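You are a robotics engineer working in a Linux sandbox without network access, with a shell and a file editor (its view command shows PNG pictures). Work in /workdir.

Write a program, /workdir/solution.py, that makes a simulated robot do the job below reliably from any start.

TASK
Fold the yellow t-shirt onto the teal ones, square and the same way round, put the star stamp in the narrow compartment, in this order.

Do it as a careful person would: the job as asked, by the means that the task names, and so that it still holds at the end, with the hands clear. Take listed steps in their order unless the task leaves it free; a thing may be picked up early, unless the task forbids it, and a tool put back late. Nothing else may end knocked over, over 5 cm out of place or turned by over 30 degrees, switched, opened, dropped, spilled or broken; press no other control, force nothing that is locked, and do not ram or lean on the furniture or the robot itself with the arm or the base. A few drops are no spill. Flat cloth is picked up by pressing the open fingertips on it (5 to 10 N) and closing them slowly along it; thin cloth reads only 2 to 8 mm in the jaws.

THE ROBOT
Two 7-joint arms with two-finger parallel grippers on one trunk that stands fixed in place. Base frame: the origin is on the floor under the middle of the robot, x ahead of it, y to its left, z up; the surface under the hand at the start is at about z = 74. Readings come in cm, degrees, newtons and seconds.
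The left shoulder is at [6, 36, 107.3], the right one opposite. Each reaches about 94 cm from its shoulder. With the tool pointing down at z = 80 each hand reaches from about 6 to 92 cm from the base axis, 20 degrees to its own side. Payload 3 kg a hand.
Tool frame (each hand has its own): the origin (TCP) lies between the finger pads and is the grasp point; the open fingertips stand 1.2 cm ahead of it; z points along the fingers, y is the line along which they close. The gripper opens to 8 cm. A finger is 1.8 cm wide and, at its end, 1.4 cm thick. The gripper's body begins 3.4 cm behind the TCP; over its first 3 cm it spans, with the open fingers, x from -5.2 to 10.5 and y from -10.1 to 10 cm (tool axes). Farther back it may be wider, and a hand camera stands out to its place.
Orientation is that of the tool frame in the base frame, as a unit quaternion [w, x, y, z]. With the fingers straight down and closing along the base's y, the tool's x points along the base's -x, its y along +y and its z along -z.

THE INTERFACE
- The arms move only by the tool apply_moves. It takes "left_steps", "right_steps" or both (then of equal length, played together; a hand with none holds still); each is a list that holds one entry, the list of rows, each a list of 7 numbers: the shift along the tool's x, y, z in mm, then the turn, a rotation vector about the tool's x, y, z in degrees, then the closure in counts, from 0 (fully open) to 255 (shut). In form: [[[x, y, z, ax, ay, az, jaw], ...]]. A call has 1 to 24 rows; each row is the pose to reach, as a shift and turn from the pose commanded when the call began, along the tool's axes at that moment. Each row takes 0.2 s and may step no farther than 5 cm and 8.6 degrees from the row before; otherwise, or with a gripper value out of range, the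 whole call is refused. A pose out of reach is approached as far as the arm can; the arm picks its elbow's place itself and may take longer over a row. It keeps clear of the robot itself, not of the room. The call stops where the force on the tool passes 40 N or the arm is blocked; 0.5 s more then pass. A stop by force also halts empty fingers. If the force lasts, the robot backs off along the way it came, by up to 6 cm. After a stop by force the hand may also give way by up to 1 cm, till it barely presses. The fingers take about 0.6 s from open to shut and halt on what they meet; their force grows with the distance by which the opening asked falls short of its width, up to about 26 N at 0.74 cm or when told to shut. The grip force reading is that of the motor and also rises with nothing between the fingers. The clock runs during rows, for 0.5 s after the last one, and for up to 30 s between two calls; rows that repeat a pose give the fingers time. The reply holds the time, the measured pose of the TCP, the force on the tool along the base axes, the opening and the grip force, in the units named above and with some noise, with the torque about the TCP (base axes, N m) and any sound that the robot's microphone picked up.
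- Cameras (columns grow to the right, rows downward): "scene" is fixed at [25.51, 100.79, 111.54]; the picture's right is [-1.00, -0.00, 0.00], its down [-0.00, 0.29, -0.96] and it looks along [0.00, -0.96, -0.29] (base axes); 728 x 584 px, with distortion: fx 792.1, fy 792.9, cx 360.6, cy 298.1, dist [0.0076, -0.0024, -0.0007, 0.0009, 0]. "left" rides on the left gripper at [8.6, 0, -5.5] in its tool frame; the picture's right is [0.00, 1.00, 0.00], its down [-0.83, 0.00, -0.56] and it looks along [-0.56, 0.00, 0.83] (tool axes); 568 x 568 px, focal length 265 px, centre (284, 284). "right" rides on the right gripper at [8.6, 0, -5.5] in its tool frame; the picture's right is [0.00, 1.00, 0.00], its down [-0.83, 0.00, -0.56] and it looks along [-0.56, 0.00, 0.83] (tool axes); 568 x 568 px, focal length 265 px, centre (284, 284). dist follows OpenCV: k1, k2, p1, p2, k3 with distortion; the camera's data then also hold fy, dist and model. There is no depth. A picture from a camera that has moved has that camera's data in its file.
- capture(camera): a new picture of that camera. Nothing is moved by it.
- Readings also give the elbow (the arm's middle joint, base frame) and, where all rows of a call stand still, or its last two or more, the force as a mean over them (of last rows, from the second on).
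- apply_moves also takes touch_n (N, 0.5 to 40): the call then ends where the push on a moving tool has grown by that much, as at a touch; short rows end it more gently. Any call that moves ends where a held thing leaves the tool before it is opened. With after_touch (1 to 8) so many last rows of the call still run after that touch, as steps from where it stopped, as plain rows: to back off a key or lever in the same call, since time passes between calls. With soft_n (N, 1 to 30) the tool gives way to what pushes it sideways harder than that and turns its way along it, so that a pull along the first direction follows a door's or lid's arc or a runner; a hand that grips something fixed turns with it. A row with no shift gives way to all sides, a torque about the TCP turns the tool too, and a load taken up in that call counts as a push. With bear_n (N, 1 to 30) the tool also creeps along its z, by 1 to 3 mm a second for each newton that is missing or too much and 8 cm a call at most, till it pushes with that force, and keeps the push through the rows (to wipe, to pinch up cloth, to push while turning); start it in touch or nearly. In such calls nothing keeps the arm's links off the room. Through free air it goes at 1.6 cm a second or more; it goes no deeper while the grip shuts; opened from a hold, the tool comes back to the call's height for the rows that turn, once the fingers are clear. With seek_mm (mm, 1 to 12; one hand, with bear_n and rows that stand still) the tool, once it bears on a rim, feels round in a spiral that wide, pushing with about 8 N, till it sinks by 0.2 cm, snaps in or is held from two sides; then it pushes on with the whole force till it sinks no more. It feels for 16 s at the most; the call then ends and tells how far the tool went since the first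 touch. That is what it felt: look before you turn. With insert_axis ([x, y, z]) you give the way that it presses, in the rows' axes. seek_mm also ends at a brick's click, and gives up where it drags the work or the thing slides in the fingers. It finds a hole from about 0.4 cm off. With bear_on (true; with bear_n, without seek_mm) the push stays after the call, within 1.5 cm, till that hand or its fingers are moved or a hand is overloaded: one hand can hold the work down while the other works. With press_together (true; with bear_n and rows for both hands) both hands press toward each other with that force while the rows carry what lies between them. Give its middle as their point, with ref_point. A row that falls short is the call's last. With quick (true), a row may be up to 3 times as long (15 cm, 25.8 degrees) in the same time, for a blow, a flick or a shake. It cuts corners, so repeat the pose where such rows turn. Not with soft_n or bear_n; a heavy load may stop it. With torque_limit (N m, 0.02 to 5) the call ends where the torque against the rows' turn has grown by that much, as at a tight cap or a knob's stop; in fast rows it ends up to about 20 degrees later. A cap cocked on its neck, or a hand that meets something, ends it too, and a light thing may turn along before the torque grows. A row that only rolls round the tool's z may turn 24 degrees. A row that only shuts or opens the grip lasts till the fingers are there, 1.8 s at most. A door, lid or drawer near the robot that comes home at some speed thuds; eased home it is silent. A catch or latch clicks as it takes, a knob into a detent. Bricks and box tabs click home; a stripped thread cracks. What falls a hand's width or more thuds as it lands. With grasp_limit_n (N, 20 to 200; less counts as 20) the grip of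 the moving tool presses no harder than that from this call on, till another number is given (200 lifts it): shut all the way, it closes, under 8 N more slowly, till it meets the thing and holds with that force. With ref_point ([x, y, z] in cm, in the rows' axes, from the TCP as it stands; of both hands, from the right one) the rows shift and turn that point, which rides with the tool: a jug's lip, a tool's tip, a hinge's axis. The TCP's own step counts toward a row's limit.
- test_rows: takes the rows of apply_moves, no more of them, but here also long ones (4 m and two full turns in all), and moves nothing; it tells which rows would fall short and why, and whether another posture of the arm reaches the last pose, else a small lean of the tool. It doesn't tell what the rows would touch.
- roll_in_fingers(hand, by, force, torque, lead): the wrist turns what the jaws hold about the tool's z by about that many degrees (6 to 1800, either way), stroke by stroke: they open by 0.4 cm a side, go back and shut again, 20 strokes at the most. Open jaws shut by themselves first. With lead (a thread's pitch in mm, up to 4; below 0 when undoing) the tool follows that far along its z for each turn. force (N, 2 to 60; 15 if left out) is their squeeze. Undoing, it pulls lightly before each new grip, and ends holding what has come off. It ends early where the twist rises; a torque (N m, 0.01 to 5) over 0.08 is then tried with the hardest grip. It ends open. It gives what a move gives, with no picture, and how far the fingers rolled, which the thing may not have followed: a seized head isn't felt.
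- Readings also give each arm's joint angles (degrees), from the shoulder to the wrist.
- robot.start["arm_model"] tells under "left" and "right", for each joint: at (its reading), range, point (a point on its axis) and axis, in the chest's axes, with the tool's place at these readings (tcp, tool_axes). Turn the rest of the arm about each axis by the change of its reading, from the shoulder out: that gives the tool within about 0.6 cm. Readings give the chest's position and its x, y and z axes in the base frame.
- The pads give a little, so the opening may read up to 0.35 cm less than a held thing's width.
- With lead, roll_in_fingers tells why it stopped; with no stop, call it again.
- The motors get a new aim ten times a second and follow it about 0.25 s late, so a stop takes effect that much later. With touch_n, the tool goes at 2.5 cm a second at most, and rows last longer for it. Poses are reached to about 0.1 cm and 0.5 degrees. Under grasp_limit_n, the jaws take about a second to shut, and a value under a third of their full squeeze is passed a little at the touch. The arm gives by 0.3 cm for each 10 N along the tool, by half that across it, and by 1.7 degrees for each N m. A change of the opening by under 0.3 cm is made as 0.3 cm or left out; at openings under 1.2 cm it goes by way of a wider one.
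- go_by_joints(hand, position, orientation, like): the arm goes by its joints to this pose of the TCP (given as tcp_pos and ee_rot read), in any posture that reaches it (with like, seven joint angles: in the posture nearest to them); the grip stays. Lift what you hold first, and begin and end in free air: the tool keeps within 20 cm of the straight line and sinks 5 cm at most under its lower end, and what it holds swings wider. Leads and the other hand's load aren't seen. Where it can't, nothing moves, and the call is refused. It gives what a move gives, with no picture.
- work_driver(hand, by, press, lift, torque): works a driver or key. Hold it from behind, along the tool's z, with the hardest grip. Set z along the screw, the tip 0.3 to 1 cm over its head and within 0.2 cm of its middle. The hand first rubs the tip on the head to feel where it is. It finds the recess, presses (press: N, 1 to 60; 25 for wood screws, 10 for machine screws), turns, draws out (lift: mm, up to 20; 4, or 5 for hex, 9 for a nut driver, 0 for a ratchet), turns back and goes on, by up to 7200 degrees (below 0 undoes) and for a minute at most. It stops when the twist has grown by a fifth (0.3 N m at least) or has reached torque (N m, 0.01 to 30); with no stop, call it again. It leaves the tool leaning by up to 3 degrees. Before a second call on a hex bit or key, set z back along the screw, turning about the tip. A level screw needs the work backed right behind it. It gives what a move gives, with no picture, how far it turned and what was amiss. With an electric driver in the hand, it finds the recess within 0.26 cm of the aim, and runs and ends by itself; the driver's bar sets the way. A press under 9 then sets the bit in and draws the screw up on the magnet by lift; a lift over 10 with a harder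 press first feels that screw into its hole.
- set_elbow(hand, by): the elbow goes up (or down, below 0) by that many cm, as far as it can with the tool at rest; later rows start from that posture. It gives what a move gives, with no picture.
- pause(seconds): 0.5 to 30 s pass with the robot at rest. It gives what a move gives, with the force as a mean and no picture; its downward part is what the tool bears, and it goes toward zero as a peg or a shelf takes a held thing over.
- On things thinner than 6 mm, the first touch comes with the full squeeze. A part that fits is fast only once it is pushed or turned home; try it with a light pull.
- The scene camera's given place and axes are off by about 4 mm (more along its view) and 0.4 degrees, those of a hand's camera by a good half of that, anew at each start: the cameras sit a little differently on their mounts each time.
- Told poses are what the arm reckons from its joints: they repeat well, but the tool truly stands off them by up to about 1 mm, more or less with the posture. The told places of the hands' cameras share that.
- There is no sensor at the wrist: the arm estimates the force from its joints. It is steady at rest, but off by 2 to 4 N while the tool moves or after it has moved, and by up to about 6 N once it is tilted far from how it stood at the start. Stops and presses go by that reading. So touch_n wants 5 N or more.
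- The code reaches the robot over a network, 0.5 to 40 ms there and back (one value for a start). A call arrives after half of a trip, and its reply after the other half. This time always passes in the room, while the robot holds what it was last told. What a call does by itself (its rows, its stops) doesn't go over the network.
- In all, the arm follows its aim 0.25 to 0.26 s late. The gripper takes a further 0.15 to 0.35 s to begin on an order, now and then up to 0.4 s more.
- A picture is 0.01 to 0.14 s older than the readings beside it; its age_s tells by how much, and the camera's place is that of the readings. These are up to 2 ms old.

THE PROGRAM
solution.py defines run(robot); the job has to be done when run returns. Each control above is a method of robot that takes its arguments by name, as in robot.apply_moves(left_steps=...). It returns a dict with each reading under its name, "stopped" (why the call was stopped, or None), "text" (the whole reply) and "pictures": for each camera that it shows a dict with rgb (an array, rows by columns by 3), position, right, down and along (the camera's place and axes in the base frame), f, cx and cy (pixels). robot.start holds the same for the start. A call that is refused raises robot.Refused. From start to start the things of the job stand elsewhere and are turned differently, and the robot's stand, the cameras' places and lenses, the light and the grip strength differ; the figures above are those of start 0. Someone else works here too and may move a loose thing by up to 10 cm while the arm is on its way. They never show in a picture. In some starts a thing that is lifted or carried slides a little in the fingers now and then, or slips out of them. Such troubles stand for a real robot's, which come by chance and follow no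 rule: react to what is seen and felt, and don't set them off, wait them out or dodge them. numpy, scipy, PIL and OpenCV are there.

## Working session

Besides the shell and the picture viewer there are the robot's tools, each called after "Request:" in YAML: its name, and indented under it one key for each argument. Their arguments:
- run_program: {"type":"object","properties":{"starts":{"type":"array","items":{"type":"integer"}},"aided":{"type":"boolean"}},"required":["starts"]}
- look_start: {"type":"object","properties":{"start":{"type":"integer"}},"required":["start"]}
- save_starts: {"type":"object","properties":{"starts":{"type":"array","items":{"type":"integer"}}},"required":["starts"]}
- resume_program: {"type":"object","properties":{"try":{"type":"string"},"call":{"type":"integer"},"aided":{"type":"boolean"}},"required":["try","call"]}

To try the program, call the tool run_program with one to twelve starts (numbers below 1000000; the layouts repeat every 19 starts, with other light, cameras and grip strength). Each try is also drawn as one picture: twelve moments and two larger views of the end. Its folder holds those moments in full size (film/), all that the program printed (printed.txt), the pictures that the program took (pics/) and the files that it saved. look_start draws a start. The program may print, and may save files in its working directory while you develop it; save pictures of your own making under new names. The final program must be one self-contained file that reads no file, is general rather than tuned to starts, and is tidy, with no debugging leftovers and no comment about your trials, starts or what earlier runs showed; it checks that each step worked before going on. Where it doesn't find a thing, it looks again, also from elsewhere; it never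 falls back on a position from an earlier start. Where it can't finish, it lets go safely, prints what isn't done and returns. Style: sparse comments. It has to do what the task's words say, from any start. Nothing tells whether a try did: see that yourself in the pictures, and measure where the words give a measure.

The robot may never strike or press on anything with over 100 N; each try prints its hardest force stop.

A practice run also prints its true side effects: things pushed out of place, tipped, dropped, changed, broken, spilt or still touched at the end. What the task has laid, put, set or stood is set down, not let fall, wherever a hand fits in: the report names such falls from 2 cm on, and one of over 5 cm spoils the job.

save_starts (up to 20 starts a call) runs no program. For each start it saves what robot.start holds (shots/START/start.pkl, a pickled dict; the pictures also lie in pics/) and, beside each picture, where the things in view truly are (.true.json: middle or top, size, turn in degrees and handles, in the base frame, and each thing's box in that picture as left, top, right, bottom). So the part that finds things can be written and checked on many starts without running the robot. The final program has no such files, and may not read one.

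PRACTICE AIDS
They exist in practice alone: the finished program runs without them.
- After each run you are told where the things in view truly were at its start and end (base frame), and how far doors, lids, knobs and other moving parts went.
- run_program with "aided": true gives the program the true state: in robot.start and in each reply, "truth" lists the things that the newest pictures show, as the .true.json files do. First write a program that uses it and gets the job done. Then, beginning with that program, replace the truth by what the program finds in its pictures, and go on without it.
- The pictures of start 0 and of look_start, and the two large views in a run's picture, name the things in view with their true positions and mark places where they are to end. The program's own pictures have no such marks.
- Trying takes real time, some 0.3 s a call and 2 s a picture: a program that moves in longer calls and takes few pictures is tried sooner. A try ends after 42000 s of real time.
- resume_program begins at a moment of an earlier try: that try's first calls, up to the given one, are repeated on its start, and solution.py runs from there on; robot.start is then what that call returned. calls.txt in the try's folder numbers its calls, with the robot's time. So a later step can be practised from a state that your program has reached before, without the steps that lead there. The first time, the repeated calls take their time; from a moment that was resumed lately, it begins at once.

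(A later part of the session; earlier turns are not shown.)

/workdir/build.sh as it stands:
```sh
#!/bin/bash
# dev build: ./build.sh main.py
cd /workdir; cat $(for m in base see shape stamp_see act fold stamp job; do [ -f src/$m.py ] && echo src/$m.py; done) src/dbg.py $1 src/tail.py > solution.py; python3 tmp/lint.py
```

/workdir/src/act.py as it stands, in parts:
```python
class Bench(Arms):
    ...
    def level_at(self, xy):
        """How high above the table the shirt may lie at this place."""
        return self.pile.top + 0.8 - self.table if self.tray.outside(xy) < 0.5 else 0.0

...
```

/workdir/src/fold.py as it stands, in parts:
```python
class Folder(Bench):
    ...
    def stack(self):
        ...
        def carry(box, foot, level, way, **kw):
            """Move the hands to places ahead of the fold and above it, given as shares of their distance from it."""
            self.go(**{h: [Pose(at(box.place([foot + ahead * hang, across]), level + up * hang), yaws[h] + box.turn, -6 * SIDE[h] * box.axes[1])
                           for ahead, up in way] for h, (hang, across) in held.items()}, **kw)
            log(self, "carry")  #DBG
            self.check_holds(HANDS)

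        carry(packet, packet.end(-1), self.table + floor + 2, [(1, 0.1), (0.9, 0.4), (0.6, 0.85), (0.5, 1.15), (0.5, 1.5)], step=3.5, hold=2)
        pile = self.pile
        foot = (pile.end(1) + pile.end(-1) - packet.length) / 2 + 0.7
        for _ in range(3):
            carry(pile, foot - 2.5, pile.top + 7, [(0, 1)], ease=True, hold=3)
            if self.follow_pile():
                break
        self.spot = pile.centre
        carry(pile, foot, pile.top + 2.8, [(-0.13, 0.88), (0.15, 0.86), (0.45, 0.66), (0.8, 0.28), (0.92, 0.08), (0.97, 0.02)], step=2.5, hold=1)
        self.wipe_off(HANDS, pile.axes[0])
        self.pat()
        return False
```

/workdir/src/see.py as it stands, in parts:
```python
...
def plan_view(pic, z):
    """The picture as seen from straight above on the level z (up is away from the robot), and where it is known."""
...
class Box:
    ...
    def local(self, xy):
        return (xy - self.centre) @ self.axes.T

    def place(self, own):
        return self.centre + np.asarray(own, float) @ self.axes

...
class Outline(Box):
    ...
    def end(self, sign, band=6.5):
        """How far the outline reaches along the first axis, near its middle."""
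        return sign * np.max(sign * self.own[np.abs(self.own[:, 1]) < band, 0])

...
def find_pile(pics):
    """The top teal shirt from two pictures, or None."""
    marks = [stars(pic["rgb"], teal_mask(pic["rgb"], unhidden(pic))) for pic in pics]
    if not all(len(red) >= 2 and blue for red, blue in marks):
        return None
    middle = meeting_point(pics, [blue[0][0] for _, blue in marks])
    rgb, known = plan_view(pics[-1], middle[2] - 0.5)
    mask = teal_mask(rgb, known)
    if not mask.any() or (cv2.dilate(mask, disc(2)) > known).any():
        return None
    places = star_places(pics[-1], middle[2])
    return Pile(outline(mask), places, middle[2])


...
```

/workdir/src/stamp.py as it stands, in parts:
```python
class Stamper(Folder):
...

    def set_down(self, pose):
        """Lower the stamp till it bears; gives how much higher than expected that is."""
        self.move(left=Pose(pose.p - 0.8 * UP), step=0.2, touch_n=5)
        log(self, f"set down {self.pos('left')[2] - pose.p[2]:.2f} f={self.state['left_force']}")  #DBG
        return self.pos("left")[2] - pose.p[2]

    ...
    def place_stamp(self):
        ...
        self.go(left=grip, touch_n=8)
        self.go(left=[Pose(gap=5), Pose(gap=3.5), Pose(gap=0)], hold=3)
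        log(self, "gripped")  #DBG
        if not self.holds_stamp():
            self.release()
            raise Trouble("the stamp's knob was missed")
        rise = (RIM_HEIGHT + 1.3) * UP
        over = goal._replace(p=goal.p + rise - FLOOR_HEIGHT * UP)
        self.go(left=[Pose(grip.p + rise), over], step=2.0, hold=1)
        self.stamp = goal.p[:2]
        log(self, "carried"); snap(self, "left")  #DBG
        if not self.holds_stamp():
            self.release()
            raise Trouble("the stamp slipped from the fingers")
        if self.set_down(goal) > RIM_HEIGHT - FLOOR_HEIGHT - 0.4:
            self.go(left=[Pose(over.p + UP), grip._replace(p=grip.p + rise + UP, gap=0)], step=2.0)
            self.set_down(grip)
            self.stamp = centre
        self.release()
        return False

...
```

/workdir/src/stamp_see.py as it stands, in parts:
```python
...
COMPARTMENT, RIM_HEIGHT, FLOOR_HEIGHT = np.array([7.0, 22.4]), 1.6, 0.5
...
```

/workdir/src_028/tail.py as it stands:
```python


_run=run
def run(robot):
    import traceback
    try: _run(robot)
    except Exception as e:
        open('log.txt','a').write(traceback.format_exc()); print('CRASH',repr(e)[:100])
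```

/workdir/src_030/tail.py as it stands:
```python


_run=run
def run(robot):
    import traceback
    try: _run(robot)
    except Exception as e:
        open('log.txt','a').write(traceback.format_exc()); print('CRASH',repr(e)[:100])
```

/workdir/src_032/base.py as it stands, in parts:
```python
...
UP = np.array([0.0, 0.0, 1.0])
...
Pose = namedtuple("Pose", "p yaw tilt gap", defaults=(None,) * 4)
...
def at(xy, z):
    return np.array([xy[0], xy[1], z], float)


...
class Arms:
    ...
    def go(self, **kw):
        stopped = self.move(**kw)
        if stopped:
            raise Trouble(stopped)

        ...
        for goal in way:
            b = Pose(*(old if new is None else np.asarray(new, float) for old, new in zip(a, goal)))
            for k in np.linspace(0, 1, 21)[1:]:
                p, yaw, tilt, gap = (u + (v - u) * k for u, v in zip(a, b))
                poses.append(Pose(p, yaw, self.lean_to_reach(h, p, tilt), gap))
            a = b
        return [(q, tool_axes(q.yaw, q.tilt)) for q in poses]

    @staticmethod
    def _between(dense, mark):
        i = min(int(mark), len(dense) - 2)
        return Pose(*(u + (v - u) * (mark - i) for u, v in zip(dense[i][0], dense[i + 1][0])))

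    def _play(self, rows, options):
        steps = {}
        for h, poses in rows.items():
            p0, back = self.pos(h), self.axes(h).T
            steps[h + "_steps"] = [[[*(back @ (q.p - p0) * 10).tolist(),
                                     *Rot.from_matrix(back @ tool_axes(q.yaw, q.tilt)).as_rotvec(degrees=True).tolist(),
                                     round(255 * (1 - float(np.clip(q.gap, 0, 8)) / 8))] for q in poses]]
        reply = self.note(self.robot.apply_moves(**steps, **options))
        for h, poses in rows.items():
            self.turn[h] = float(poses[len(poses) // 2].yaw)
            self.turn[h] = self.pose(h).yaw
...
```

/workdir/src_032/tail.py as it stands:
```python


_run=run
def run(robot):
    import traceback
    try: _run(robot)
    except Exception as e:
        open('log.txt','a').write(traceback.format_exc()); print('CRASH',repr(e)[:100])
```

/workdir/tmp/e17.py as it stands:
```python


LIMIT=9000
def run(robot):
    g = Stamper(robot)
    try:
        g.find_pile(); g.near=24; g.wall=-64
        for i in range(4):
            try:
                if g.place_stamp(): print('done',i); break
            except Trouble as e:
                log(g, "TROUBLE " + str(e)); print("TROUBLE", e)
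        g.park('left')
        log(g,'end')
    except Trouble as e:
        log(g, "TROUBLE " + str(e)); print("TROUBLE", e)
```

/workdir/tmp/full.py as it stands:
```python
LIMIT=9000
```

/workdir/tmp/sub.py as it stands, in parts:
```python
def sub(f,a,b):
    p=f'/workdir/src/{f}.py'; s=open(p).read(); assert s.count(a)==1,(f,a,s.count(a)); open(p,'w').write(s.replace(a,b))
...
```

View /workdir/tmp/t.png

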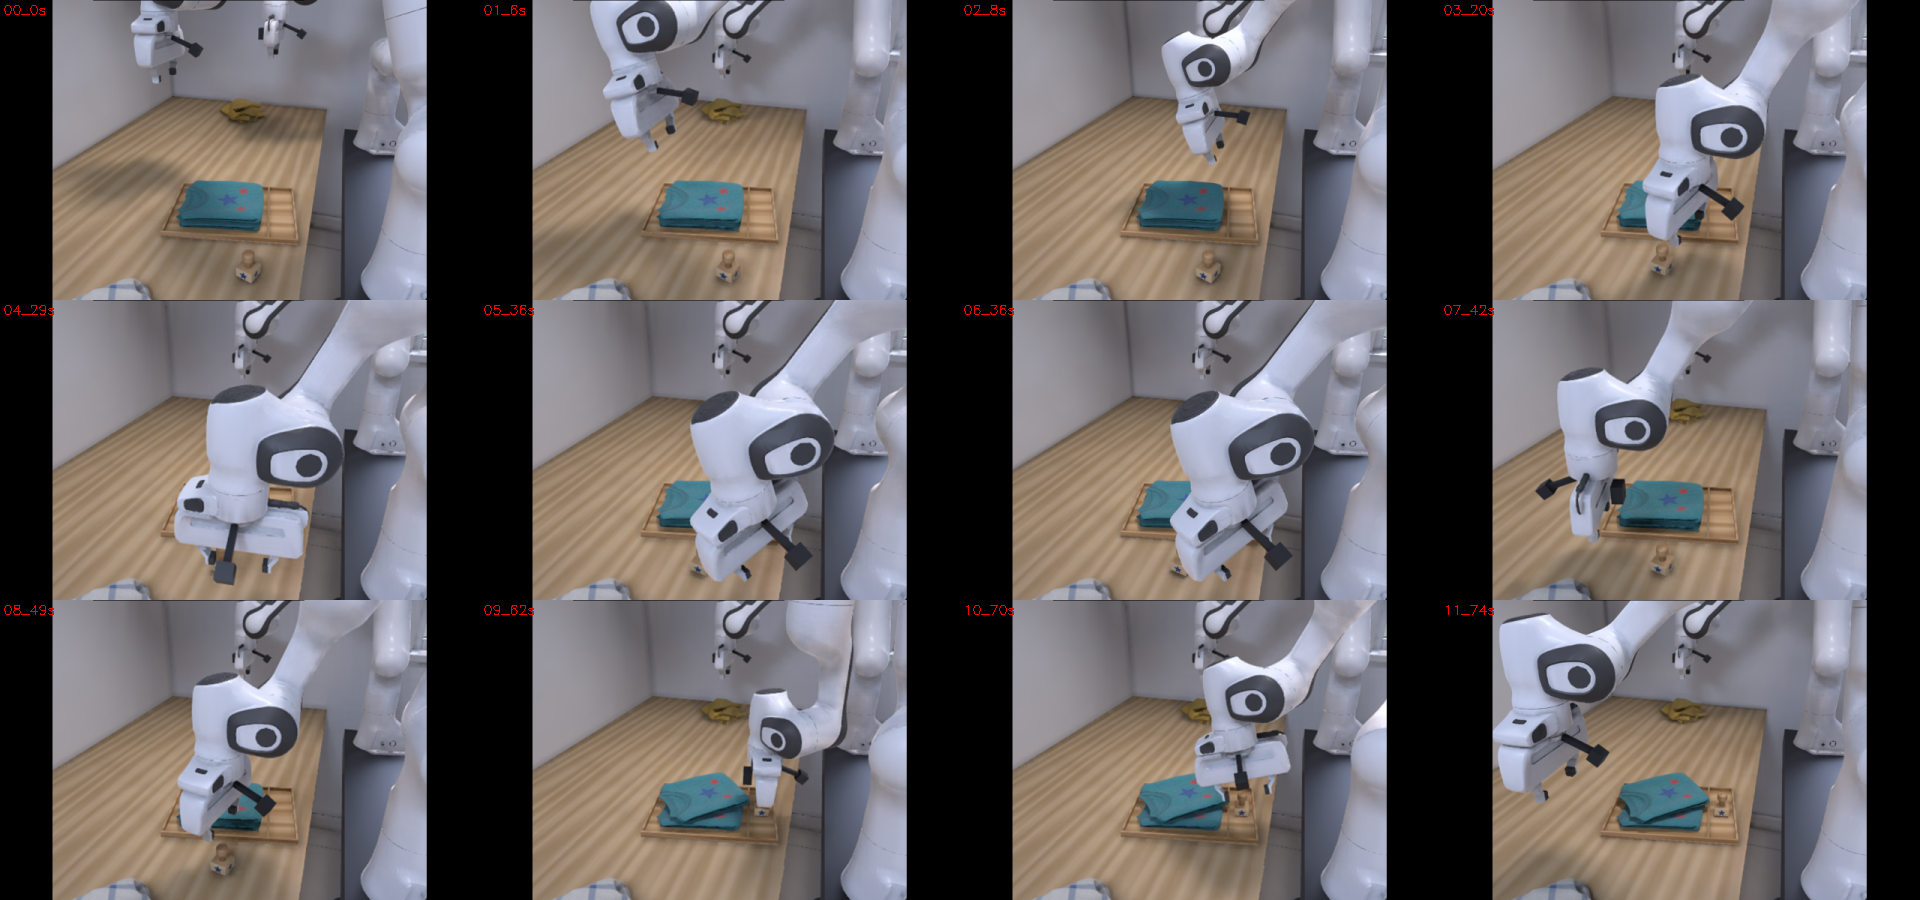

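```bash
cd /workdir; cat tmp/sub.py
python3 - <<'E'
exec(open('tmp/sub.py').read())
sub('stamp','''    def set_down(self, pose):''','''    @staticmethod
    def way_round(start, compartment):
        """Places that lead the stamp past the pile to the compartment's end."""
        along, aside = compartment.local(start)
        clear = math.copysign(COMPARTMENT[1] / 2 + 4, aside)
        return [] if along < 1.5 else list(compartment.place([[along, max(aside, clear, key=abs)], [0, clear]]))

    def set_down(self, pose):''')
sub('stamp','''        self.go(left=[Pose(grip.p + rise), over], step=2.0, hold=1)''','''        way = [grip.p + rise] + [at(xy, over.p[2]) for xy in self.way_round(centre, compartment)]
        self.go(left=[Pose(p) for p in way] + [over], step=2.0, hold=1)''')
sub('stamp','''            self.go(left=[Pose(over.p + UP), grip._replace(p=grip.p + rise + UP, gap=0)], step=2.0)''','''            self.go(left=[Pose(over.p + UP)] + [grip._replace(p=p + UP, gap=0) for p in way[::-1]], step=2.0)''')
sub('see','plan_view(pics[-1], middle[2] - 0.5)','plan_view(pics[-1], middle[2] - 0.75)')
sub('act','return self.pile.top + 0.8 - self.table','return self.pile.top + 0.6 - self.table')
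sub('fold','carry(pile, foot, pile.top + 2.8,','carry(pile, foot, pile.top + 2.6,')
E
./build.sh tmp/e17.py
```

```text
def sub(f,a,b):
    p=f'/workdir/src/{f}.py'; s=open(p).read(); assert s.count(a)==1,(f,a,s.count(a)); open(p,'w').write(s.replace(a,b))
def between(f,a,b,new):
    p=f'/workdir/src/{f}.py'; s=open(p).read(); i=s.index(a); j=s.index(b,i) if b else len(s); open(p,'w').write(s[:i]+new+s[j:])
```

```bash
cd /workdir; python3 - <<'E'
exec(open('tmp/sub.py').read())
sub('stamp','''        way = [grip.p + rise] + [at(xy, over.p[2]) for xy in self.way_round(centre, compartment)]
        self.go(left=[Pose(p) for p in way] + [over], step=2.0, hold=1)''','''        way = [grip._replace(p=grip.p + rise, gap=0)] + [over._replace(p=at(xy, over.p[2])) for xy in self.way_round(centre, compartment)] + [over]
        self.go(left=way, step=2.0, hold=1)''')
sub('stamp','''[Pose(over.p + UP)] + [grip._replace(p=p + UP, gap=0) for p in way[::-1]], step=2.0)''','''[q._replace(p=q.p + UP) for q in way[::-1]], step=2.0)''')
E
./build.sh tmp/e17.py
```

```text
(no output)
```

Request:
run_program:
  starts: [105,112,79,102,108,113]
  aided: true

```text
start 105: the program ran to its end; ended at 45 s after 29 calls; force stops 0; side effects: none; picture: runs/035_start105/film.png
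truly, at the start (base frame, cm): yellow t-shirt middle [71.7, -38.8, 76.2], its own corners (two of the hem, then the upper outer ends) [[66.7, -41.3, 74.3], [72.1, -38.2, 74.2], [75.2, -44.9, 74.1], [66.9, -27.5, 74.2]], the middle of its top edge [76.2, -35.2, 74.2], 22% lying open; star stamp middle [46.4, 48.9, 77.1], turned -97.0 degrees; narrow compartment top [47.4, 30.1, 74.5], turned -94.0 degrees; folded teal t-shirt middle [63.2, 28.7, 77.6], turned -94.0 degrees; folded teal t-shirt middle [63.9, 28.4, 75.5], turned -95.0 degrees; shirt tray middle [60.2, 29.1, 74.8], turned -94.0 degrees
truly, at the end (base frame, cm): yellow t-shirt middle [71.7, -38.8, 76.2], its own corners (two of the hem, then the upper outer ends) [[66.7, -41.3, 74.3], [72.1, -38.2, 74.2], [75.2, -44.9, 74.1], [66.9, -27.5, 74.2]], the middle of its top edge [76.2, -35.2, 74.2], 22% lying open; star stamp middle [47.0, 29.9, 77.6], turned -95.0 degrees; narrow compartment top [47.4, 30.1, 74.5], turned -94.0 degrees; folded teal t-shirt middle [63.2, 28.7, 77.6], turned -94.0 degrees; folded teal t-shirt middle [63.9, 28.4, 75.5], turned -95.0 degrees; shirt tray middle [60.2, 29.1, 74.8], turned -94.0 degrees; towel middle [73.4, 74.0, 76.4], its own corners [[68.9, 86.5, 74.1], [79.0, 75.8, 74.1], [61.9, 65.8, 74.5], [76.0, 84.9, 76.7]], 16% lying open
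done 1

start 112: the program ran to its end; ended at 45 s after 29 calls; force stops 0; side effects: none; picture: runs/035_start112/film.png
truly, at the start (base frame, cm): yellow t-shirt middle [63.6, -55.7, 76.2], its own corners (two of the hem, then the upper outer ends) [[58.2, -57.0, 74.3], [64.1, -55.2, 74.2], [65.6, -62.4, 74.1], [61.5, -43.6, 74.2]], the middle of its top edge [68.8, -53.1, 74.2], 22% lying open; star stamp middle [35.8, 41.0, 77.1], turned -108.0 degrees; narrow compartment top [32.6, 18.4, 74.5], turned -79.0 degrees; folded teal t-shirt middle [48.2, 21.2, 77.6], turned -79.0 degrees; folded teal t-shirt middle [49.0, 22.0, 75.5], turned -80.0 degrees; shirt tray middle [45.2, 20.8, 74.8], turned -79.0 degrees
truly, at the end (base frame, cm): yellow t-shirt middle [63.6, -55.7, 76.2], its own corners (two of the hem, then the upper outer ends) [[58.2, -57.0, 74.3], [64.1, -55.2, 74.2], [65.6, -62.4, 74.1], [61.5, -43.6, 74.2]], the middle of its top edge [68.8, -53.1, 74.2], 22% lying open; star stamp middle [32.4, 18.2, 77.6], turned -82.0 degrees; narrow compartment top [32.6, 18.4, 74.5], turned -79.0 degrees; towel middle [58.4, 64.0, 76.4], its own corners [[53.9, 76.5, 74.1], [63.9, 65.8, 74.1], [46.9, 55.8, 74.5], [61.0, 75.0, 76.7]], 16% lying open; folded teal t-shirt middle [48.2, 21.2, 77.6], turned -79.0 degrees; folded teal t-shirt middle [49.0, 22.0, 75.5], turned -80.0 degrees; shirt tray middle [45.2, 20.8, 74.8], turned -79.0 degrees
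done 1

start 79: the program ran to its end; ended at 46 s after 30 calls; force stops 0; side effects: none; picture: runs/035_start79/film.png
truly, at the start (base frame, cm): yellow t-shirt middle [63.2, -49.6, 76.2], its own corners (two of the hem, then the upper outer ends) [[58.2, -52.0, 74.3], [63.6, -49.0, 74.2], [66.6, -55.7, 74.1], [58.6, -38.2, 74.2]], the middle of its top edge [67.7, -46.0, 74.2], 22% lying open; star stamp middle [32.0, 45.9, 77.1], turned -84.0 degrees; narrow compartment top [31.7, 24.3, 74.5], turned -91.0 degrees; folded teal t-shirt middle [47.6, 23.9, 77.6], turned -90.0 degrees; folded teal t-shirt middle [48.3, 23.9, 75.5], turned -91.0 degrees; shirt tray middle [44.5, 24.1, 74.8], turned -91.0 degrees
truly, at the end (base frame, cm): yellow t-shirt middle [63.2, -49.6, 76.2], its own corners (two of the hem, then the upper outer ends) [[58.2, -52.0, 74.3], [63.6, -49.0, 74.2], [66.6, -55.7, 74.1], [58.6, -38.2, 74.2]], the middle of its top edge [67.7, -46.0, 74.2], 22% lying open; star stamp middle [32.0, 24.5, 77.6], turned -87.0 degrees; narrow compartment top [31.7, 24.3, 74.5], turned -91.0 degrees; folded teal t-shirt middle [47.6, 23.9, 77.6], turned -90.0 degrees; folded teal t-shirt middle [48.3, 23.9, 75.5], turned -91.0 degrees; shirt tray middle [44.5, 24.1, 74.8], turned -91.0 degrees
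done 1

start 102: the program ran to its end; ended at 72 s after 48 calls; force stops 0; side effects: none; picture: runs/035_start102/film.png
truly, at the start (base frame, cm): yellow t-shirt middle [61.3, -54.9, 76.2], its own corners (two of the hem, then the upper outer ends) [[56.4, -57.5, 74.3], [61.7, -54.3, 74.2], [64.9, -60.9, 74.1], [56.4, -43.6, 74.2]], the middle of its top edge [65.7, -51.1, 74.2], 22% lying open; star stamp middle [36.7, 34.8, 77.1], turned -88.0 degrees; narrow compartment top [35.9, 18.7, 74.5], turned -91.0 degrees; folded teal t-shirt middle [51.9, 18.1, 77.6], turned -91.0 degrees; folded teal t-shirt middle [52.5, 18.1, 75.5], turned -92.0 degrees; shirt tray middle [48.8, 18.4, 74.8], turned -91.0 degrees
truly, at the end (base frame, cm): yellow t-shirt middle [61.3, -54.9, 76.2], its own corners (two of the hem, then the upper outer ends) [[56.4, -57.5, 74.3], [61.7, -54.3, 74.2], [64.9, -60.9, 74.1], [56.4, -43.6, 74.2]], the middle of its top edge [65.7, -51.1, 74.2], 22% lying open; star stamp middle [35.7, 18.9, 77.6], turned -89.0 degrees; narrow compartment top [35.9, 18.7, 74.5], turned -91.0 degrees; folded teal t-shirt middle [51.9, 18.1, 77.6], turned -91.0 degrees; folded teal t-shirt middle [52.5, 18.1, 75.5], turned -92.0 degrees; shirt tray middle [48.8, 18.4, 74.8], turned -91.0 degrees
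TROUBLE the stamp has been moved
done 2

start 108: the program ran to its end; ended at 44 s after 27 calls; force stops 0; side effects: none; picture: runs/035_start108/film.png
truly, at the start (base frame, cm): yellow t-shirt middle [72.5, -49.8, 76.2], its own corners (two of the hem, then the upper outer ends) [[67.3, -52.0, 74.3], [72.9, -49.2, 74.2], [75.5, -56.1, 74.1], [68.4, -38.2, 74.2]], the middle of its top edge [77.2, -46.4, 74.2], 22% lying open; star stamp middle [43.5, 47.0, 77.1], turned -113.0 degrees; narrow compartment top [41.7, 21.8, 74.5], turned -94.0 degrees; folded teal t-shirt middle [57.5, 20.4, 77.6], turned -94.0 degrees; folded teal t-shirt middle [58.2, 20.1, 75.5], turned -95.0 degrees; shirt tray middle [54.5, 20.8, 74.8], turned -94.0 degrees
truly, at the end (base frame, cm): yellow t-shirt middle [72.5, -49.8, 76.2], its own corners (two of the hem, then the upper outer ends) [[67.3, -52.0, 74.3], [72.9, -49.2, 74.2], [75.5, -56.1, 74.1], [68.4, -38.2, 74.2]], the middle of its top edge [77.2, -46.4, 74.2], 22% lying open; star stamp middle [41.6, 21.8, 77.6], turned -95.0 degrees; narrow compartment top [41.7, 21.8, 74.5], turned -94.0 degrees; towel middle [68.4, 69.0, 76.4], its own corners [[63.9, 81.5, 74.1], [73.9, 70.8, 74.1], [56.9, 60.8, 74.5], [71.0, 80.0, 76.7]], 16% lying open; folded teal t-shirt middle [57.5, 20.4, 77.6], turned -94.0 degrees; folded teal t-shirt middle [58.2, 20.1, 75.5], turned -95.0 degrees; shirt tray middle [54.5, 20.8, 74.8], turned -94.0 degrees
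done 1

start 113: the program ran to its end; ended at 46 s after 29 calls; force stops 0; side effects: none; picture: runs/035_start113/film.png
truly, at the start (base frame, cm): yellow t-shirt middle [65.0, -44.1, 76.2], its own corners (two of the hem, then the upper outer ends) [[59.4, -44.4, 74.3], [65.6, -43.7, 74.2], [65.8, -51.1, 74.1], [65.1, -31.8, 74.2]], the middle of its top edge [70.5, -42.5, 74.2], 22% lying open; star stamp middle [31.0, 47.4, 77.1], turned -102.0 degrees; narrow compartment top [33.2, 31.8, 74.5], turned -94.0 degrees; folded teal t-shirt middle [49.1, 30.6, 77.6], turned -93.0 degrees; folded teal t-shirt middle [49.8, 30.3, 75.5], turned -94.0 degrees; shirt tray middle [46.0, 31.0, 74.8], turned -94.0 degrees
truly, at the end (base frame, cm): yellow t-shirt middle [65.0, -44.1, 76.2], its own corners (two of the hem, then the upper outer ends) [[59.4, -44.4, 74.3], [65.6, -43.7, 74.2], [65.8, -51.1, 74.1], [65.1, -31.8, 74.2]], the middle of its top edge [70.5, -42.5, 74.2], 22% lying open; star stamp middle [32.9, 31.6, 77.6], turned -95.0 degrees; narrow compartment top [33.2, 31.8, 74.5], turned -94.0 degrees; folded teal t-shirt middle [49.1, 30.6, 77.6], turned -93.0 degrees; folded teal t-shirt middle [49.8, 30.3, 75.5], turned -94.0 degrees; shirt tray middle [46.0, 31.0, 74.8], turned -94.0 degrees
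done 1
```

```bash
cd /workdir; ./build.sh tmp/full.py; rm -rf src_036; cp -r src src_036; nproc
```

```text
2
```

Request:
run_program:
  starts: [119,120,121,122,123,124,125,126,127,128,129,130]
  aided: true

```text
start 119: the program ran to its end; ended at 467 s after 221 calls; force stops 0; side effects: none; picture: runs/036_start119/film.png
truly, at the start (base frame, cm): yellow t-shirt middle [59.7, -41.5, 76.2], its own corners (two of the hem, then the upper outer ends) [[54.3, -42.7, 74.3], [60.2, -41.0, 74.2], [61.6, -48.3, 74.1], [57.8, -29.4, 74.2]], the middle of its top edge [64.9, -39.0, 74.2], 22% lying open; star stamp middle [34.2, 44.0, 77.1], turned -90.0 degrees; narrow compartment top [34.5, 18.4, 74.5], turned -72.0 degrees; folded teal t-shirt middle [49.7, 23.2, 77.6], turned -71.0 degrees; shirt tray middle [46.7, 22.4, 74.8], turned -72.0 degrees; folded teal t-shirt middle [50.4, 23.7, 75.5], turned -72.0 degrees
truly, at the end (base frame, cm): yellow t-shirt middle [48.5, 22.5, 79.8], its own corners (two of the hem, then the upper outer ends) [[56.9, 26.5, 79.8], [59.4, 23.7, 79.3], [47.7, 26.9, 80.0], [47.5, 25.9, 79.5]], the middle of its top edge [58.5, 25.6, 78.9], 26% lying open; star stamp middle [34.7, 18.1, 77.6], turned -79.0 degrees; narrow compartment top [34.5, 18.4, 74.5], turned -72.0 degrees; folded teal t-shirt middle [49.7, 23.2, 77.6], turned -71.0 degrees; folded teal t-shirt middle [50.4, 23.7, 75.5], turned -72.0 degrees; shirt tray middle [46.7, 22.4, 74.8], turned -72.0 degrees

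start 120: the program ran to its end; ended at 485 s after 213 calls; force stops 0; side effects: none; picture: runs/036_start120/film.png
truly, at the start (base frame, cm): yellow t-shirt middle [76.5, -55.8, 76.2], its own corners (two of the hem, then the upper outer ends) [[71.6, -58.4, 74.3], [76.8, -55.2, 74.2], [80.1, -61.8, 74.1], [71.4, -44.6, 74.2]], the middle of its top edge [80.8, -52.0, 74.2], 22% lying open; star stamp middle [43.2, 34.9, 77.1], turned -103.0 degrees; narrow compartment top [42.9, 12.6, 74.5], turned -87.0 degrees; folded teal t-shirt middle [58.8, 13.4, 77.6], turned -86.0 degrees; folded teal t-shirt middle [59.7, 13.8, 75.5], turned -87.0 degrees; shirt tray middle [55.7, 13.4, 74.8], turned -87.0 degrees
truly, at the end (base frame, cm): yellow t-shirt middle [56.7, -28.9, 76.5], its own corners (two of the hem, then the upper outer ends) [[68.1, -32.2, 74.3], [61.9, -22.0, 78.8], [51.6, -29.4, 74.7], [61.0, -23.6, 74.1]], the middle of its top edge [64.0, -33.6, 74.2], 22% lying open; star stamp middle [43.2, 34.9, 77.1], turned -103.0 degrees; narrow compartment top [42.9, 12.6, 74.5], turned -87.0 degrees; towel middle [68.4, 59.0, 76.4], its own corners [[63.9, 71.5, 74.1], [73.9, 60.8, 74.1], [56.9, 50.8, 74.5], [71.0, 70.0, 76.7]], 16% lying open; folded teal t-shirt middle [58.6, 13.4, 77.6], turned -85.0 degrees; folded teal t-shirt middle [59.6, 13.8, 75.5], turned -87.0 degrees; shirt tray middle [55.7, 13.4, 74.8], turned -87.0 degrees
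Not done: the shirt is not on the pile and the stamp is not put away: the front of the shirt is not on top

start 121: the program ran to its end; ended at 421 s after 181 calls; force stops 0; side effects: none; picture: runs/036_start121/film.png
truly, at the start (base frame, cm): yellow t-shirt middle [61.3, -54.9, 76.2], its own corners (two of the hem, then the upper outer ends) [[56.4, -57.5, 74.3], [61.7, -54.3, 74.2], [64.9, -60.9, 74.1], [56.4, -43.6, 74.2]], the middle of its top edge [65.7, -51.1, 74.2], 22% lying open; star stamp middle [36.7, 34.8, 77.1], turned -88.0 degrees; narrow compartment top [35.9, 18.7, 74.5], turned -91.0 degrees; folded teal t-shirt middle [51.9, 18.1, 77.6], turned -91.0 degrees; folded teal t-shirt middle [52.5, 18.1, 75.5], turned -92.0 degrees; shirt tray middle [48.8, 18.4, 74.8], turned -91.0 degrees
truly, at the end (base frame, cm): yellow t-shirt middle [50.7, 17.9, 79.9], its own corners (two of the hem, then the upper outer ends) [[61.0, 19.1, 78.8], [60.2, 15.8, 80.1], [49.0, 21.2, 80.0], [53.0, 12.5, 79.6]], the middle of its top edge [61.6, 18.2, 79.7], 26% lying open; star stamp middle [36.7, 34.8, 77.1], turned -88.0 degrees; narrow compartment top [35.9, 18.7, 74.5], turned -91.0 degrees; folded teal t-shirt middle [51.9, 18.1, 77.6], turned -91.0 degrees; folded teal t-shirt middle [52.5, 18.1, 75.5], turned -92.0 degrees; shirt tray middle [48.8, 18.4, 74.8], turned -91.0 degrees
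Not done: the shirt is not on the pile and the stamp is not put away: too many tries

start 122: the program ran to its end; ended at 426 s after 194 calls; force stops 0; side effects: none; picture: runs/036_start122/film.png
truly, at the start (base frame, cm): yellow t-shirt middle [73.7, -53.7, 76.2], its own corners (two of the hem, then the upper outer ends) [[68.2, -54.4, 74.3], [74.2, -53.3, 74.2], [74.9, -60.6, 74.1], [73.0, -41.4, 74.2]], the middle of its top edge [79.1, -51.7, 74.2], 22% lying open; star stamp middle [37.1, 40.2, 77.1], turned -66.0 degrees; narrow compartment top [39.1, 17.7, 74.5], turned -97.0 degrees; folded teal t-shirt middle [54.9, 15.6, 77.6], turned -97.0 degrees; folded teal t-shirt middle [55.6, 15.1, 75.5], turned -98.0 degrees; shirt tray middle [51.9, 16.1, 74.8], turned -97.0 degrees
truly, at the end (base frame, cm): yellow t-shirt middle [53.9, 15.9, 79.8], its own corners (two of the hem, then the upper outer ends) [[63.2, 16.1, 79.0], [64.3, 11.7, 79.4], [54.6, 19.0, 80.2], [53.3, 15.9, 79.2]], the middle of its top edge [65.3, 14.2, 79.1], 28% lying open; star stamp middle [39.2, 17.8, 77.6], turned -91.0 degrees; narrow compartment top [39.2, 17.7, 74.5], turned -97.0 degrees; folded teal t-shirt middle [55.0, 15.6, 77.6], turned -97.0 degrees; folded teal t-shirt middle [55.6, 15.1, 75.5], turned -98.0 degrees; shirt tray middle [51.9, 16.1, 74.8], turned -97.0 degrees

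start 123: the program ran to its end; ended at 422 s after 184 calls; force stops 0; side effects: none; picture: runs/036_start123/film.png
truly, at the start (base frame, cm): yellow t-shirt middle [70.1, -44.8, 76.2], its own corners (two of the hem, then the upper outer ends) [[64.7, -46.2, 74.3], [70.6, -44.3, 74.2], [72.2, -51.5, 74.1], [67.9, -32.7, 74.2]], the middle of its top edge [75.2, -42.2, 74.2], 22% lying open; star stamp middle [49.4, 49.5, 77.1], turned -113.0 degrees; narrow compartment top [46.4, 31.1, 74.5], turned -95.0 degrees; folded teal t-shirt middle [62.3, 29.6, 77.6], turned -94.0 degrees; folded teal t-shirt middle [63.0, 29.3, 75.5], turned -95.0 degrees; shirt tray middle [59.3, 30.1, 74.8], turned -95.0 degrees
truly, at the end (base frame, cm): yellow t-shirt middle [50.0, -23.5, 75.1], its own corners (two of the hem, then the upper outer ends) [[44.0, 0.5, 75.0], [40.6, -11.0, 74.2], [56.0, -33.9, 75.0], [70.4, -20.2, 75.1]], the middle of its top edge [58.5, -33.7, 74.3], 46% lying open; star stamp middle [49.4, 49.5, 77.1], turned -113.0 degrees; narrow compartment top [46.4, 31.1, 74.5], turned -95.0 degrees; folded teal t-shirt middle [62.3, 29.6, 77.6], turned -94.0 degrees; folded teal t-shirt middle [63.0, 29.3, 75.5], turned -95.0 degrees; shirt tray middle [59.3, 30.1, 74.8], turned -95.0 degrees
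Not done: the shirt is not on the pile and the stamp is not put away: the shirt is not folded square

start 124: the program ran to its end; ended at 916 s after 530 calls; force stops 0; side effects: none; picture: runs/036_start124/film.png
truly, at the start (base frame, cm): yellow t-shirt middle [71.7, -38.8, 76.2], its own corners (two of the hem, then the upper outer ends) [[66.8, -41.3, 74.3], [72.1, -38.2, 74.2], [75.2, -44.9, 74.1], [66.9, -27.5, 74.2]], the middle of its top edge [76.2, -35.1, 74.2], 22% lying open; star stamp middle [46.4, 48.9, 77.1], turned -97.0 degrees; narrow compartment top [47.3, 30.1, 74.5], turned -94.0 degrees; folded teal t-shirt middle [63.2, 28.7, 77.6], turned -94.0 degrees; folded teal t-shirt middle [63.9, 28.4, 75.5], turned -95.0 degrees; shirt tray middle [60.2, 29.1, 74.8], turned -94.0 degrees
truly, at the end (base frame, cm): yellow t-shirt middle [62.5, 28.2, 79.8], its own corners (two of the hem, then the upper outer ends) [[73.1, 29.4, 79.2], [72.8, 25.4, 79.7], [63.5, 31.1, 80.7], [64.1, 23.6, 79.6]], the middle of its top edge [72.9, 29.5, 80.3], 27% lying open; star stamp middle [50.1, 37.4, 77.5], turned -101.0 degrees; narrow compartment top [47.3, 30.1, 74.5], turned -94.0 degrees; folded teal t-shirt middle [63.2, 28.7, 77.6], turned -94.0 degrees; folded teal t-shirt middle [63.9, 28.4, 75.5], turned -95.0 degrees; shirt tray middle [60.2, 29.1, 74.8], turned -94.0 degrees; towel middle [73.3, 74.0, 76.4], its own corners [[68.9, 86.5, 74.1], [78.9, 75.8, 74.1], [61.9, 65.8, 74.5], [76.0, 85.0, 76.7]], 16% lying open
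Not done: the stamp is not in the narrow compartment: the stamp is not in view

start 125: the program ran to its end; ended at 414 s after 187 calls; force stops 0; side effects: none; picture: runs/036_start125/film.png
truly, at the start (base frame, cm): yellow t-shirt middle [61.3, -60.6, 76.2], its own corners (two of the hem, then the upper outer ends) [[55.7, -61.2, 74.3], [61.8, -60.2, 74.2], [62.4, -67.5, 74.1], [60.7, -48.3, 74.2]], the middle of its top edge [66.7, -58.7, 74.2], 22% lying open; star stamp middle [36.2, 35.3, 77.1], turned -61.0 degrees; narrow compartment top [32.9, 16.9, 74.5], turned -98.0 degrees; folded teal t-shirt middle [48.6, 14.5, 77.6], turned -97.0 degrees; folded teal t-shirt middle [49.3, 13.9, 75.5], turned -99.0 degrees; shirt tray middle [45.6, 15.1, 74.8], turned -98.0 degrees
truly, at the end (base frame, cm): yellow t-shirt middle [48.6, 14.2, 79.8], its own corners (two of the hem, then the upper outer ends) [[58.4, 15.1, 80.0], [57.6, 11.0, 79.8], [51.5, 17.7, 80.1], [48.5, 16.6, 79.7]], the middle of its top edge [59.0, 14.6, 78.9], 27% lying open; star stamp middle [32.5, 16.8, 77.6], turned -100.0 degrees; narrow compartment top [32.9, 16.9, 74.5], turned -98.0 degrees; folded teal t-shirt middle [48.7, 14.5, 77.6], turned -97.0 degrees; folded teal t-shirt middle [49.3, 13.9, 75.5], turned -99.0 degrees; shirt tray middle [45.6, 15.1, 74.8], turned -98.0 degrees

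start 126: the program ran to its end; ended at 470 s after 191 calls; force stops 0; side effects: none; picture: runs/036_start126/film.png
truly, at the start (base frame, cm): yellow t-shirt middle [65.5, -46.5, 76.2], its own corners (two of the hem, then the upper outer ends) [[61.1, -49.9, 74.3], [65.8, -45.9, 74.2], [70.0, -51.9, 74.1], [58.8, -36.2, 74.2]], the middle of its top edge [69.2, -42.2, 74.2], 22% lying open; star stamp middle [42.0, 47.0, 77.1], turned -90.0 degrees; narrow compartment top [44.4, 27.7, 74.5], turned -95.0 degrees; folded teal t-shirt middle [60.2, 26.2, 77.6], turned -94.0 degrees; folded teal t-shirt middle [60.9, 25.8, 75.5], turned -95.0 degrees; shirt tray middle [57.2, 26.6, 74.8], turned -95.0 degrees
truly, at the end (base frame, cm): yellow t-shirt middle [49.9, -16.6, 75.3], its own corners (two of the hem, then the upper outer ends) [[60.0, -12.0, 76.0], [59.6, -19.4, 74.3], [52.0, -13.8, 75.2], [50.8, -15.4, 74.5]], the middle of its top edge [60.5, -17.0, 75.4], 25% lying open; star stamp middle [42.0, 47.0, 77.1], turned -90.0 degrees; narrow compartment top [44.4, 27.7, 74.5], turned -95.0 degrees; folded teal t-shirt middle [60.2, 26.2, 77.6], turned -94.0 degrees; folded teal t-shirt middle [60.9, 25.8, 75.5], turned -95.0 degrees; shirt tray middle [57.2, 26.6, 74.8], turned -95.0 degrees; towel middle [68.3, 74.0, 76.4], its own corners [[63.9, 86.5, 74.1], [73.9, 75.8, 74.1], [56.9, 65.8, 74.5], [71.0, 85.0, 76.7]], 16% lying open
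Not done: the shirt is not on the pile and the stamp is not put away: the shirt has been moved

start 127: the program ran to its end; ended at 444 s after 199 calls; force stops 0; side effects: none; picture: runs/036_start127/film.png
truly, at the start (base frame, cm): yellow t-shirt middle [72.4, -49.8, 76.2], its own corners (two of the hem, then the upper outer ends) [[67.3, -52.0, 74.3], [72.9, -49.3, 74.2], [75.5, -56.1, 74.1], [68.4, -38.2, 74.2]], the middle of its top edge [77.1, -46.5, 74.2], 22% lying open; star stamp middle [43.5, 47.0, 77.1], turned -113.0 degrees; narrow compartment top [41.7, 21.8, 74.5], turned -94.0 degrees; folded teal t-shirt middle [57.5, 20.4, 77.6], turned -94.0 degrees; folded teal t-shirt middle [58.2, 20.1, 75.5], turned -95.0 degrees; shirt tray middle [54.5, 20.8, 74.8], turned -94.0 degrees
truly, at the end (base frame, cm): yellow t-shirt middle [55.9, 20.6, 79.8], its own corners (two of the hem, then the upper outer ends) [[66.2, 23.7, 80.4], [63.0, 18.3, 79.6], [58.4, 23.4, 80.6], [56.0, 23.1, 79.2]], the middle of its top edge [66.9, 21.1, 79.0], 27% lying open; star stamp middle [41.5, 21.6, 77.6], turned -100.0 degrees; narrow compartment top [41.7, 21.8, 74.5], turned -94.0 degrees; towel middle [68.4, 69.0, 76.4], its own corners [[63.9, 81.5, 74.1], [74.0, 70.8, 74.1], [56.9, 60.8, 74.5], [71.0, 79.9, 76.7]], 16% lying open; folded teal t-shirt middle [57.5, 20.4, 77.6], turned -94.0 degrees; folded teal t-shirt middle [58.2, 20.1, 75.5], turned -95.0 degrees; shirt tray middle [54.5, 20.8, 74.8], turned -94.0 degrees

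start 128: the program ran to its end; ended at 417 s after 170 calls; force stops 0; side effects: none; picture: runs/036_start128/film.png
truly, at the start (base frame, cm): yellow t-shirt middle [66.4, -48.1, 76.2], its own corners (two of the hem, then the upper outer ends) [[61.5, -50.8, 74.3], [66.7, -47.5, 74.2], [70.1, -54.0, 74.1], [61.2, -36.9, 74.2]], the middle of its top edge [70.7, -44.3, 74.2], 22% lying open; star stamp middle [44.0, 51.3, 77.1], turned -98.0 degrees; narrow compartment top [42.3, 30.7, 74.5], turned -99.0 degrees; folded teal t-shirt middle [58.0, 28.1, 77.6], turned -98.0 degrees; folded teal t-shirt middle [58.6, 27.4, 75.5], turned -99.0 degrees; shirt tray middle [55.0, 28.7, 74.8], turned -99.0 degrees
truly, at the end (base frame, cm): yellow t-shirt middle [62.1, -14.1, 74.6], its own corners (two of the hem, then the upper outer ends) [[38.6, -22.9, 75.3], [41.4, -7.0, 75.3], [68.4, -15.3, 75.8], [67.1, -31.4, 74.2]], the middle of its top edge [81.6, -13.6, 74.2], 70% lying open; star stamp middle [44.0, 51.3, 77.1], turned -98.0 degrees; narrow compartment top [42.3, 30.7, 74.5], turned -99.0 degrees; folded teal t-shirt middle [58.0, 28.1, 77.6], turned -98.0 degrees; folded teal t-shirt middle [58.6, 27.4, 75.5], turned -99.0 degrees; shirt tray middle [55.0, 28.7, 74.8], turned -99.0 degrees; towel middle [68.3, 74.0, 76.4], its own corners [[63.9, 86.5, 74.1], [73.9, 75.8, 74.1], [56.9, 65.8, 74.5], [71.0, 85.0, 76.7]], 16% lying open
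Not done: the shirt is not on the pile and the stamp is not put away: too many tries

start 129: the program ran to its end; ended at 417 s after 193 calls; force stops 0; side effects: none; picture: runs/036_start129/film.png
truly, at the start (base frame, cm): yellow t-shirt middle [72.7, -46.4, 76.2], its own corners (two of the hem, then the upper outer ends) [[67.1, -46.7, 74.3], [73.3, -46.0, 74.2], [73.4, -53.4, 74.1], [73.0, -34.1, 74.2]], the middle of its top edge [78.2, -44.9, 74.2], 22% lying open; star stamp middle [36.8, 44.3, 77.1], turned -116.0 degrees; narrow compartment top [38.8, 18.8, 74.5], turned -76.0 degrees; folded teal t-shirt middle [54.3, 22.3, 77.6], turned -76.0 degrees; folded teal t-shirt middle [55.0, 23.1, 75.5], turned -77.0 degrees; shirt tray middle [51.3, 21.8, 74.8], turned -76.0 degrees
truly, at the end (base frame, cm): yellow t-shirt middle [53.5, 22.1, 79.8], its own corners (two of the hem, then the upper outer ends) [[62.9, 27.7, 80.2], [64.3, 22.5, 80.2], [53.6, 27.3, 79.9], [56.1, 18.2, 79.6]], the middle of its top edge [64.3, 24.9, 80.0], 27% lying open; star stamp middle [39.2, 19.0, 77.6], turned -80.0 degrees; narrow compartment top [38.8, 18.8, 74.5], turned -76.0 degrees; towel middle [63.4, 69.0, 76.4], its own corners [[58.9, 81.5, 74.1], [69.0, 70.8, 74.1], [51.9, 60.8, 74.5], [66.0, 79.9, 76.7]], 16% lying open; folded teal t-shirt middle [54.3, 22.3, 77.6], turned -76.0 degrees; folded teal t-shirt middle [55.0, 23.1, 75.5], turned -77.0 degrees; shirt tray middle [51.3, 21.8, 74.8], turned -76.0 degrees

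start 130: the program ran to its end; ended at 534 s after 235 calls; force stops 0; side effects: none; picture: runs/036_start130/film.png
truly, at the start (base frame, cm): yellow t-shirt middle [80.6, -44.7, 76.2], its own corners (two of the hem, then the upper outer ends) [[76.0, -47.7, 74.3], [81.0, -44.0, 74.2], [84.8, -50.3, 74.1], [74.5, -34.0, 74.2]], the middle of its top edge [84.6, -40.5, 74.2], 22% lying open; star stamp middle [47.4, 41.6, 77.1], turned -106.0 degrees; narrow compartment top [47.4, 17.1, 74.5], turned -84.0 degrees; folded teal t-shirt middle [63.2, 18.7, 77.6], turned -83.0 degrees; shirt tray middle [60.1, 18.6, 74.8], turned -84.0 degrees; folded teal t-shirt middle [64.1, 19.4, 75.5], turned -84.0 degrees
truly, at the end (base frame, cm): yellow t-shirt middle [62.5, 18.9, 79.9], its own corners (two of the hem, then the upper outer ends) [[73.2, 21.2, 79.6], [73.7, 19.4, 80.1], [62.2, 22.3, 80.3], [57.7, 14.5, 79.5]], the middle of its top edge [73.0, 21.1, 80.8], 25% lying open; star stamp middle [47.4, 41.6, 77.1], turned -106.0 degrees; narrow compartment top [47.4, 17.1, 74.5], turned -84.0 degrees; folded teal t-shirt middle [63.3, 18.7, 77.6], turned -83.0 degrees; folded teal t-shirt middle [64.1, 19.4, 75.5], turned -84.0 degrees; shirt tray middle [60.1, 18.6, 74.8], turned -84.0 degrees
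Not done: the shirt is not on the pile and the stamp is not put away: the shirt has been moved
```

```bash
cd /workdir; python3 tmp/sum.py 036 | cut -c1-420; cat tmp/lg.sh
```

```text
start119 t=467.4 r=8850  S(2.81,317) S(0.46,947) S(0.42,1106) S(0.26,1482) M L@69 R(0.25,1092)[ 0.9 -1.4] H@92<44.4x17.2 b1.0/0.7 -7d> H@104<44.7x17.4 b0.9/0.6 4d>#STOP stopped in row 4 (right hand): the #![stopped in row 4 (right hand): held thing left the] H@121<44.0x17.9 b1.2/0.4 6d> T<21.1x18. b0.8/0.3 -174d>*-0.6 T<21.5x17.7 b0.7/0.3 3d>*-0.7 K<21.3x17.7 b0.6/0.3 3d>*-0.7 K<21.4x17.9 b0.6/0.3 1d>*-0.3 K<21.6x18.
start120 t=484.6 r=9245  S(2.83,332) S(0.44,972) S(0.48,1110) S(0.43,1400) M~ M(0.32,1439) L@82 R(0.23,1128)[ 0.8 -0. ] H@105<43.6x17.3 b0.8/0.7 3d> H@117<44.2x17.3 b0.8/0.5 16d>#STOP stopped in row 4 (right hand): the #![stopped in row 4 (right hand): held thing left the] H@132<43.5x17.6 b0.9/0.4 16d> T<21.5x17.6 b0.9/0.4 -166d>*0.7 T<22.0x17.3 b0.5/0.4 2d>*0.6 K<22.0x17.3 b0.5/0.5 2d>*0.6 K![Spoilt front of shirt i
start121 t=420.8 r=9022  S(2.89,329) S(0.53,956) S(0.58,1119) S(0.49,1405) M~ M(0.38,1457) L@81 R(0.35,1179)[0.9 1.4] H@104<44.4x17.8 b1.0/0.7 4d> T<21.6x18.2 b0.8/0.5 -177d>*1.3 T<21.9x17.9 b0.6/0.4 3d>*1.1 K<21.8x18. b0.6/0.5 3d>*1.1 K<21.9x18.1 b0.6/0.5 3d>*1.1
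start122 t=425.8 r=8130  S(2.89,330) S(0.30,1085) S(0.46,1109) S(0.25,1446) M L@68 R(0.30,1100)[ 0.8 -1.5] H@91<44.1x17.4 b0.8/1.0 -2d> H@103<44.5x17.4 b0.7/1.0 8d> T<21.8x18.1 b0.4/1.0 -176d>*0.8![shirt has been moved] T<21.7x18.1 b0.4/0.9 -175d>*0.8 T<21.8x18.6 b0.5/0.3 -3d>*0.9 K<21.9x18.6 b0.5/0.2 -3d>*0.9 K<22.6x19.1 b0.9/0.3 -7d>*0.8{[-1. -0. -0. 0.5] teal 0.0} P P
start123 t=421.9 r=9102  S(2.90,321) S(0.56,965) S(0.47,1111) S(0.51,1412) M~ M(0.32,1471) L@81 R(0.23,1117)[-0.1 -0.1] H@104<43.8x17.8 b1.1/0.7 1d> H@117<44.2x17.7 b0.9/0.6 13d> T<20.4x18.5 b0.8/0.3 -168d>![Spoilt shirt is not folded square] S(2.47,379)
start124 t=916.2 r=9139  S(2.90,320) S(0.60,941) S(0.42,1102) S(0.26,1433) M L@68 R(0.30,1137)[0.8 1.2] H@91<43.3x17.8 b0.9/0.9 -2d> H@104<43.6x17.7 b0.8/0.7 10d> T<21.4x18.5 b1.3/0.2 -170d>*1.3 T<21.7x18.2 b0.9/0.3 -1d>*1.2 K<21.5x18.2 b0.9/0.4 -0d>*1.2 K<21.9x18.7 b0.8/0.2 1d>*1.3{[-0.8 -0.2 0.6 -0.1] teal 0.0} P#STOP stopped in row 10 (left hand): the #![stopped in row 10 (left hand): held thing left the] P![stamp
start125 t=413.9 r=7848  S(2.85,329) S(0.39,1111) S(0.44,1072) S(0.28,1462) M L@68 R(0.23,1145)[0.6 0.9] H@91<44.4x17.6 b1.0/0.6 -3d> H@103<44.4x17.6 b0.9/0.8 8d> T<21.5x18. b0.9/0.4 -170d>*1.3 T<21.7x17.7 b1.1/0.5 0d>*1. K<21.7x17.7 b1.1/0.5 0d>*1. K<22.6x18.3 b1.4/0.2 -4d>*1.2{[-1.5 0.6 0.4 -0.4] teal 0.0} P P
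start126 t=469.9 r=9248  S(2.90,322) S(0.87,819) S(0.45,873) S(0.41,1100) S(0.39,1095) S(0.23,1469) M L@117 R(0.17,1050)[-0.4 -1.9] H@140<43.6x17.5 b0.9/0.6 -4d> H@153<43.9x17.3 b0.9/0.7 8d> T<21.5x17.7 b0.8/0.4 -173d>*-0.5![shirt has been moved] T<21.4x17.7 b0.8/0.4 -173d>*-0.5
start127 t=443.9 r=8565  S(2.90,323) S(0.59,947) S(0.44,1074) S(0.39,1338) M~ M(0.26,1444) L@80 R(0.20,1099)[-0.3 0. ] H@103<43.8x17.5 b0.9/0.6 2d> H@116<43.9x17.6 b1.0/0.8 13d> T<22.0x17.7 b1.1/0.3 -164d>*0.4 T<21.9x17.7 b0.8/0.4 -1d>*0.5 K<21.9x17.8 b0.9/0.4 -1d>*0.6 K<22.5x18.3 b1.1/0.3 -3d>*0.7{[-0.1 -0.8 0. -0.3] teal 0.0} P P
start128 t=417.2 r=9173  S(2.89,322) S(1.87,533) S(0.64,1008) S(0.62,941) S(0.44,1074) S(0.47,1434) S(0.71,1399) M~ M(0.80,1365)~ M(0.75,1357) L@158
start129 t=416.9 r=7876  S(2.99,320) S(0.46,1059) S(0.42,1085) S(0.28,1430) M L@65 R(0.23,1061)[-1. -1.] H@88<43.9x17.3 b0.9/0.6 -1d>![shirt has been moved] H@99<44.0x17.3 b0.9/0.6 -0d> H@111<44.3x17.1 b0.9/0.7 11d> T<21.5x17.6 b0.8/0.4 -169d>*-0.1 T<21.5x17.4 b0.6/0.4 6d>*-0.2 K<21.6x17.4 b0.6/0.3 6d>*-0.2 K<22.4x18.1 b0.8/0.3 16d>*-0.4{[-1. 0. -0.3 -0.2] teal 0.0} P P
start130 t=534.0 r=9539  S(2.80,336) S(0.50,940)![pinch caught no cloth] S(0.41,942) S(0.54,1125) S(0.57,1376) M~ M(0.42,1429) L@98 R(0.22,1135)[0.5 0.8] H@121<44.2x16.9 b0.9/0.7 -1d> H@133<44.3x16.8 b0.8/0.8 11d> H@147<44.0x17. b1.1/0.7 24d> T<21.3x17.2 b1.0/0.7 -156d>*0.7 T<22.1x17.4 b0.5/0.5 8d>*0.7 K<22.1x17.4 b0.5/0.5 8d>*0.7 K<22.1x17.5 b0.6/0.5 4d>*0.5![shirt has been moved] K<21.9x17.5 b0.5/0.4 4d>*0.5
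#!/bin/bash
# lg.sh RUN [pattern] : compact logs
for d in /workdir/runs/$1*; do echo "== $(basename $d)"; grep -v "own=" $d/log.txt | grep -E "${2:-.}" | sed -E 's/ j=\[.*//; s/ r=[0-9]+//; s/array//g; s/ +/ /g' | cut -c1-${3:-170}; done
```

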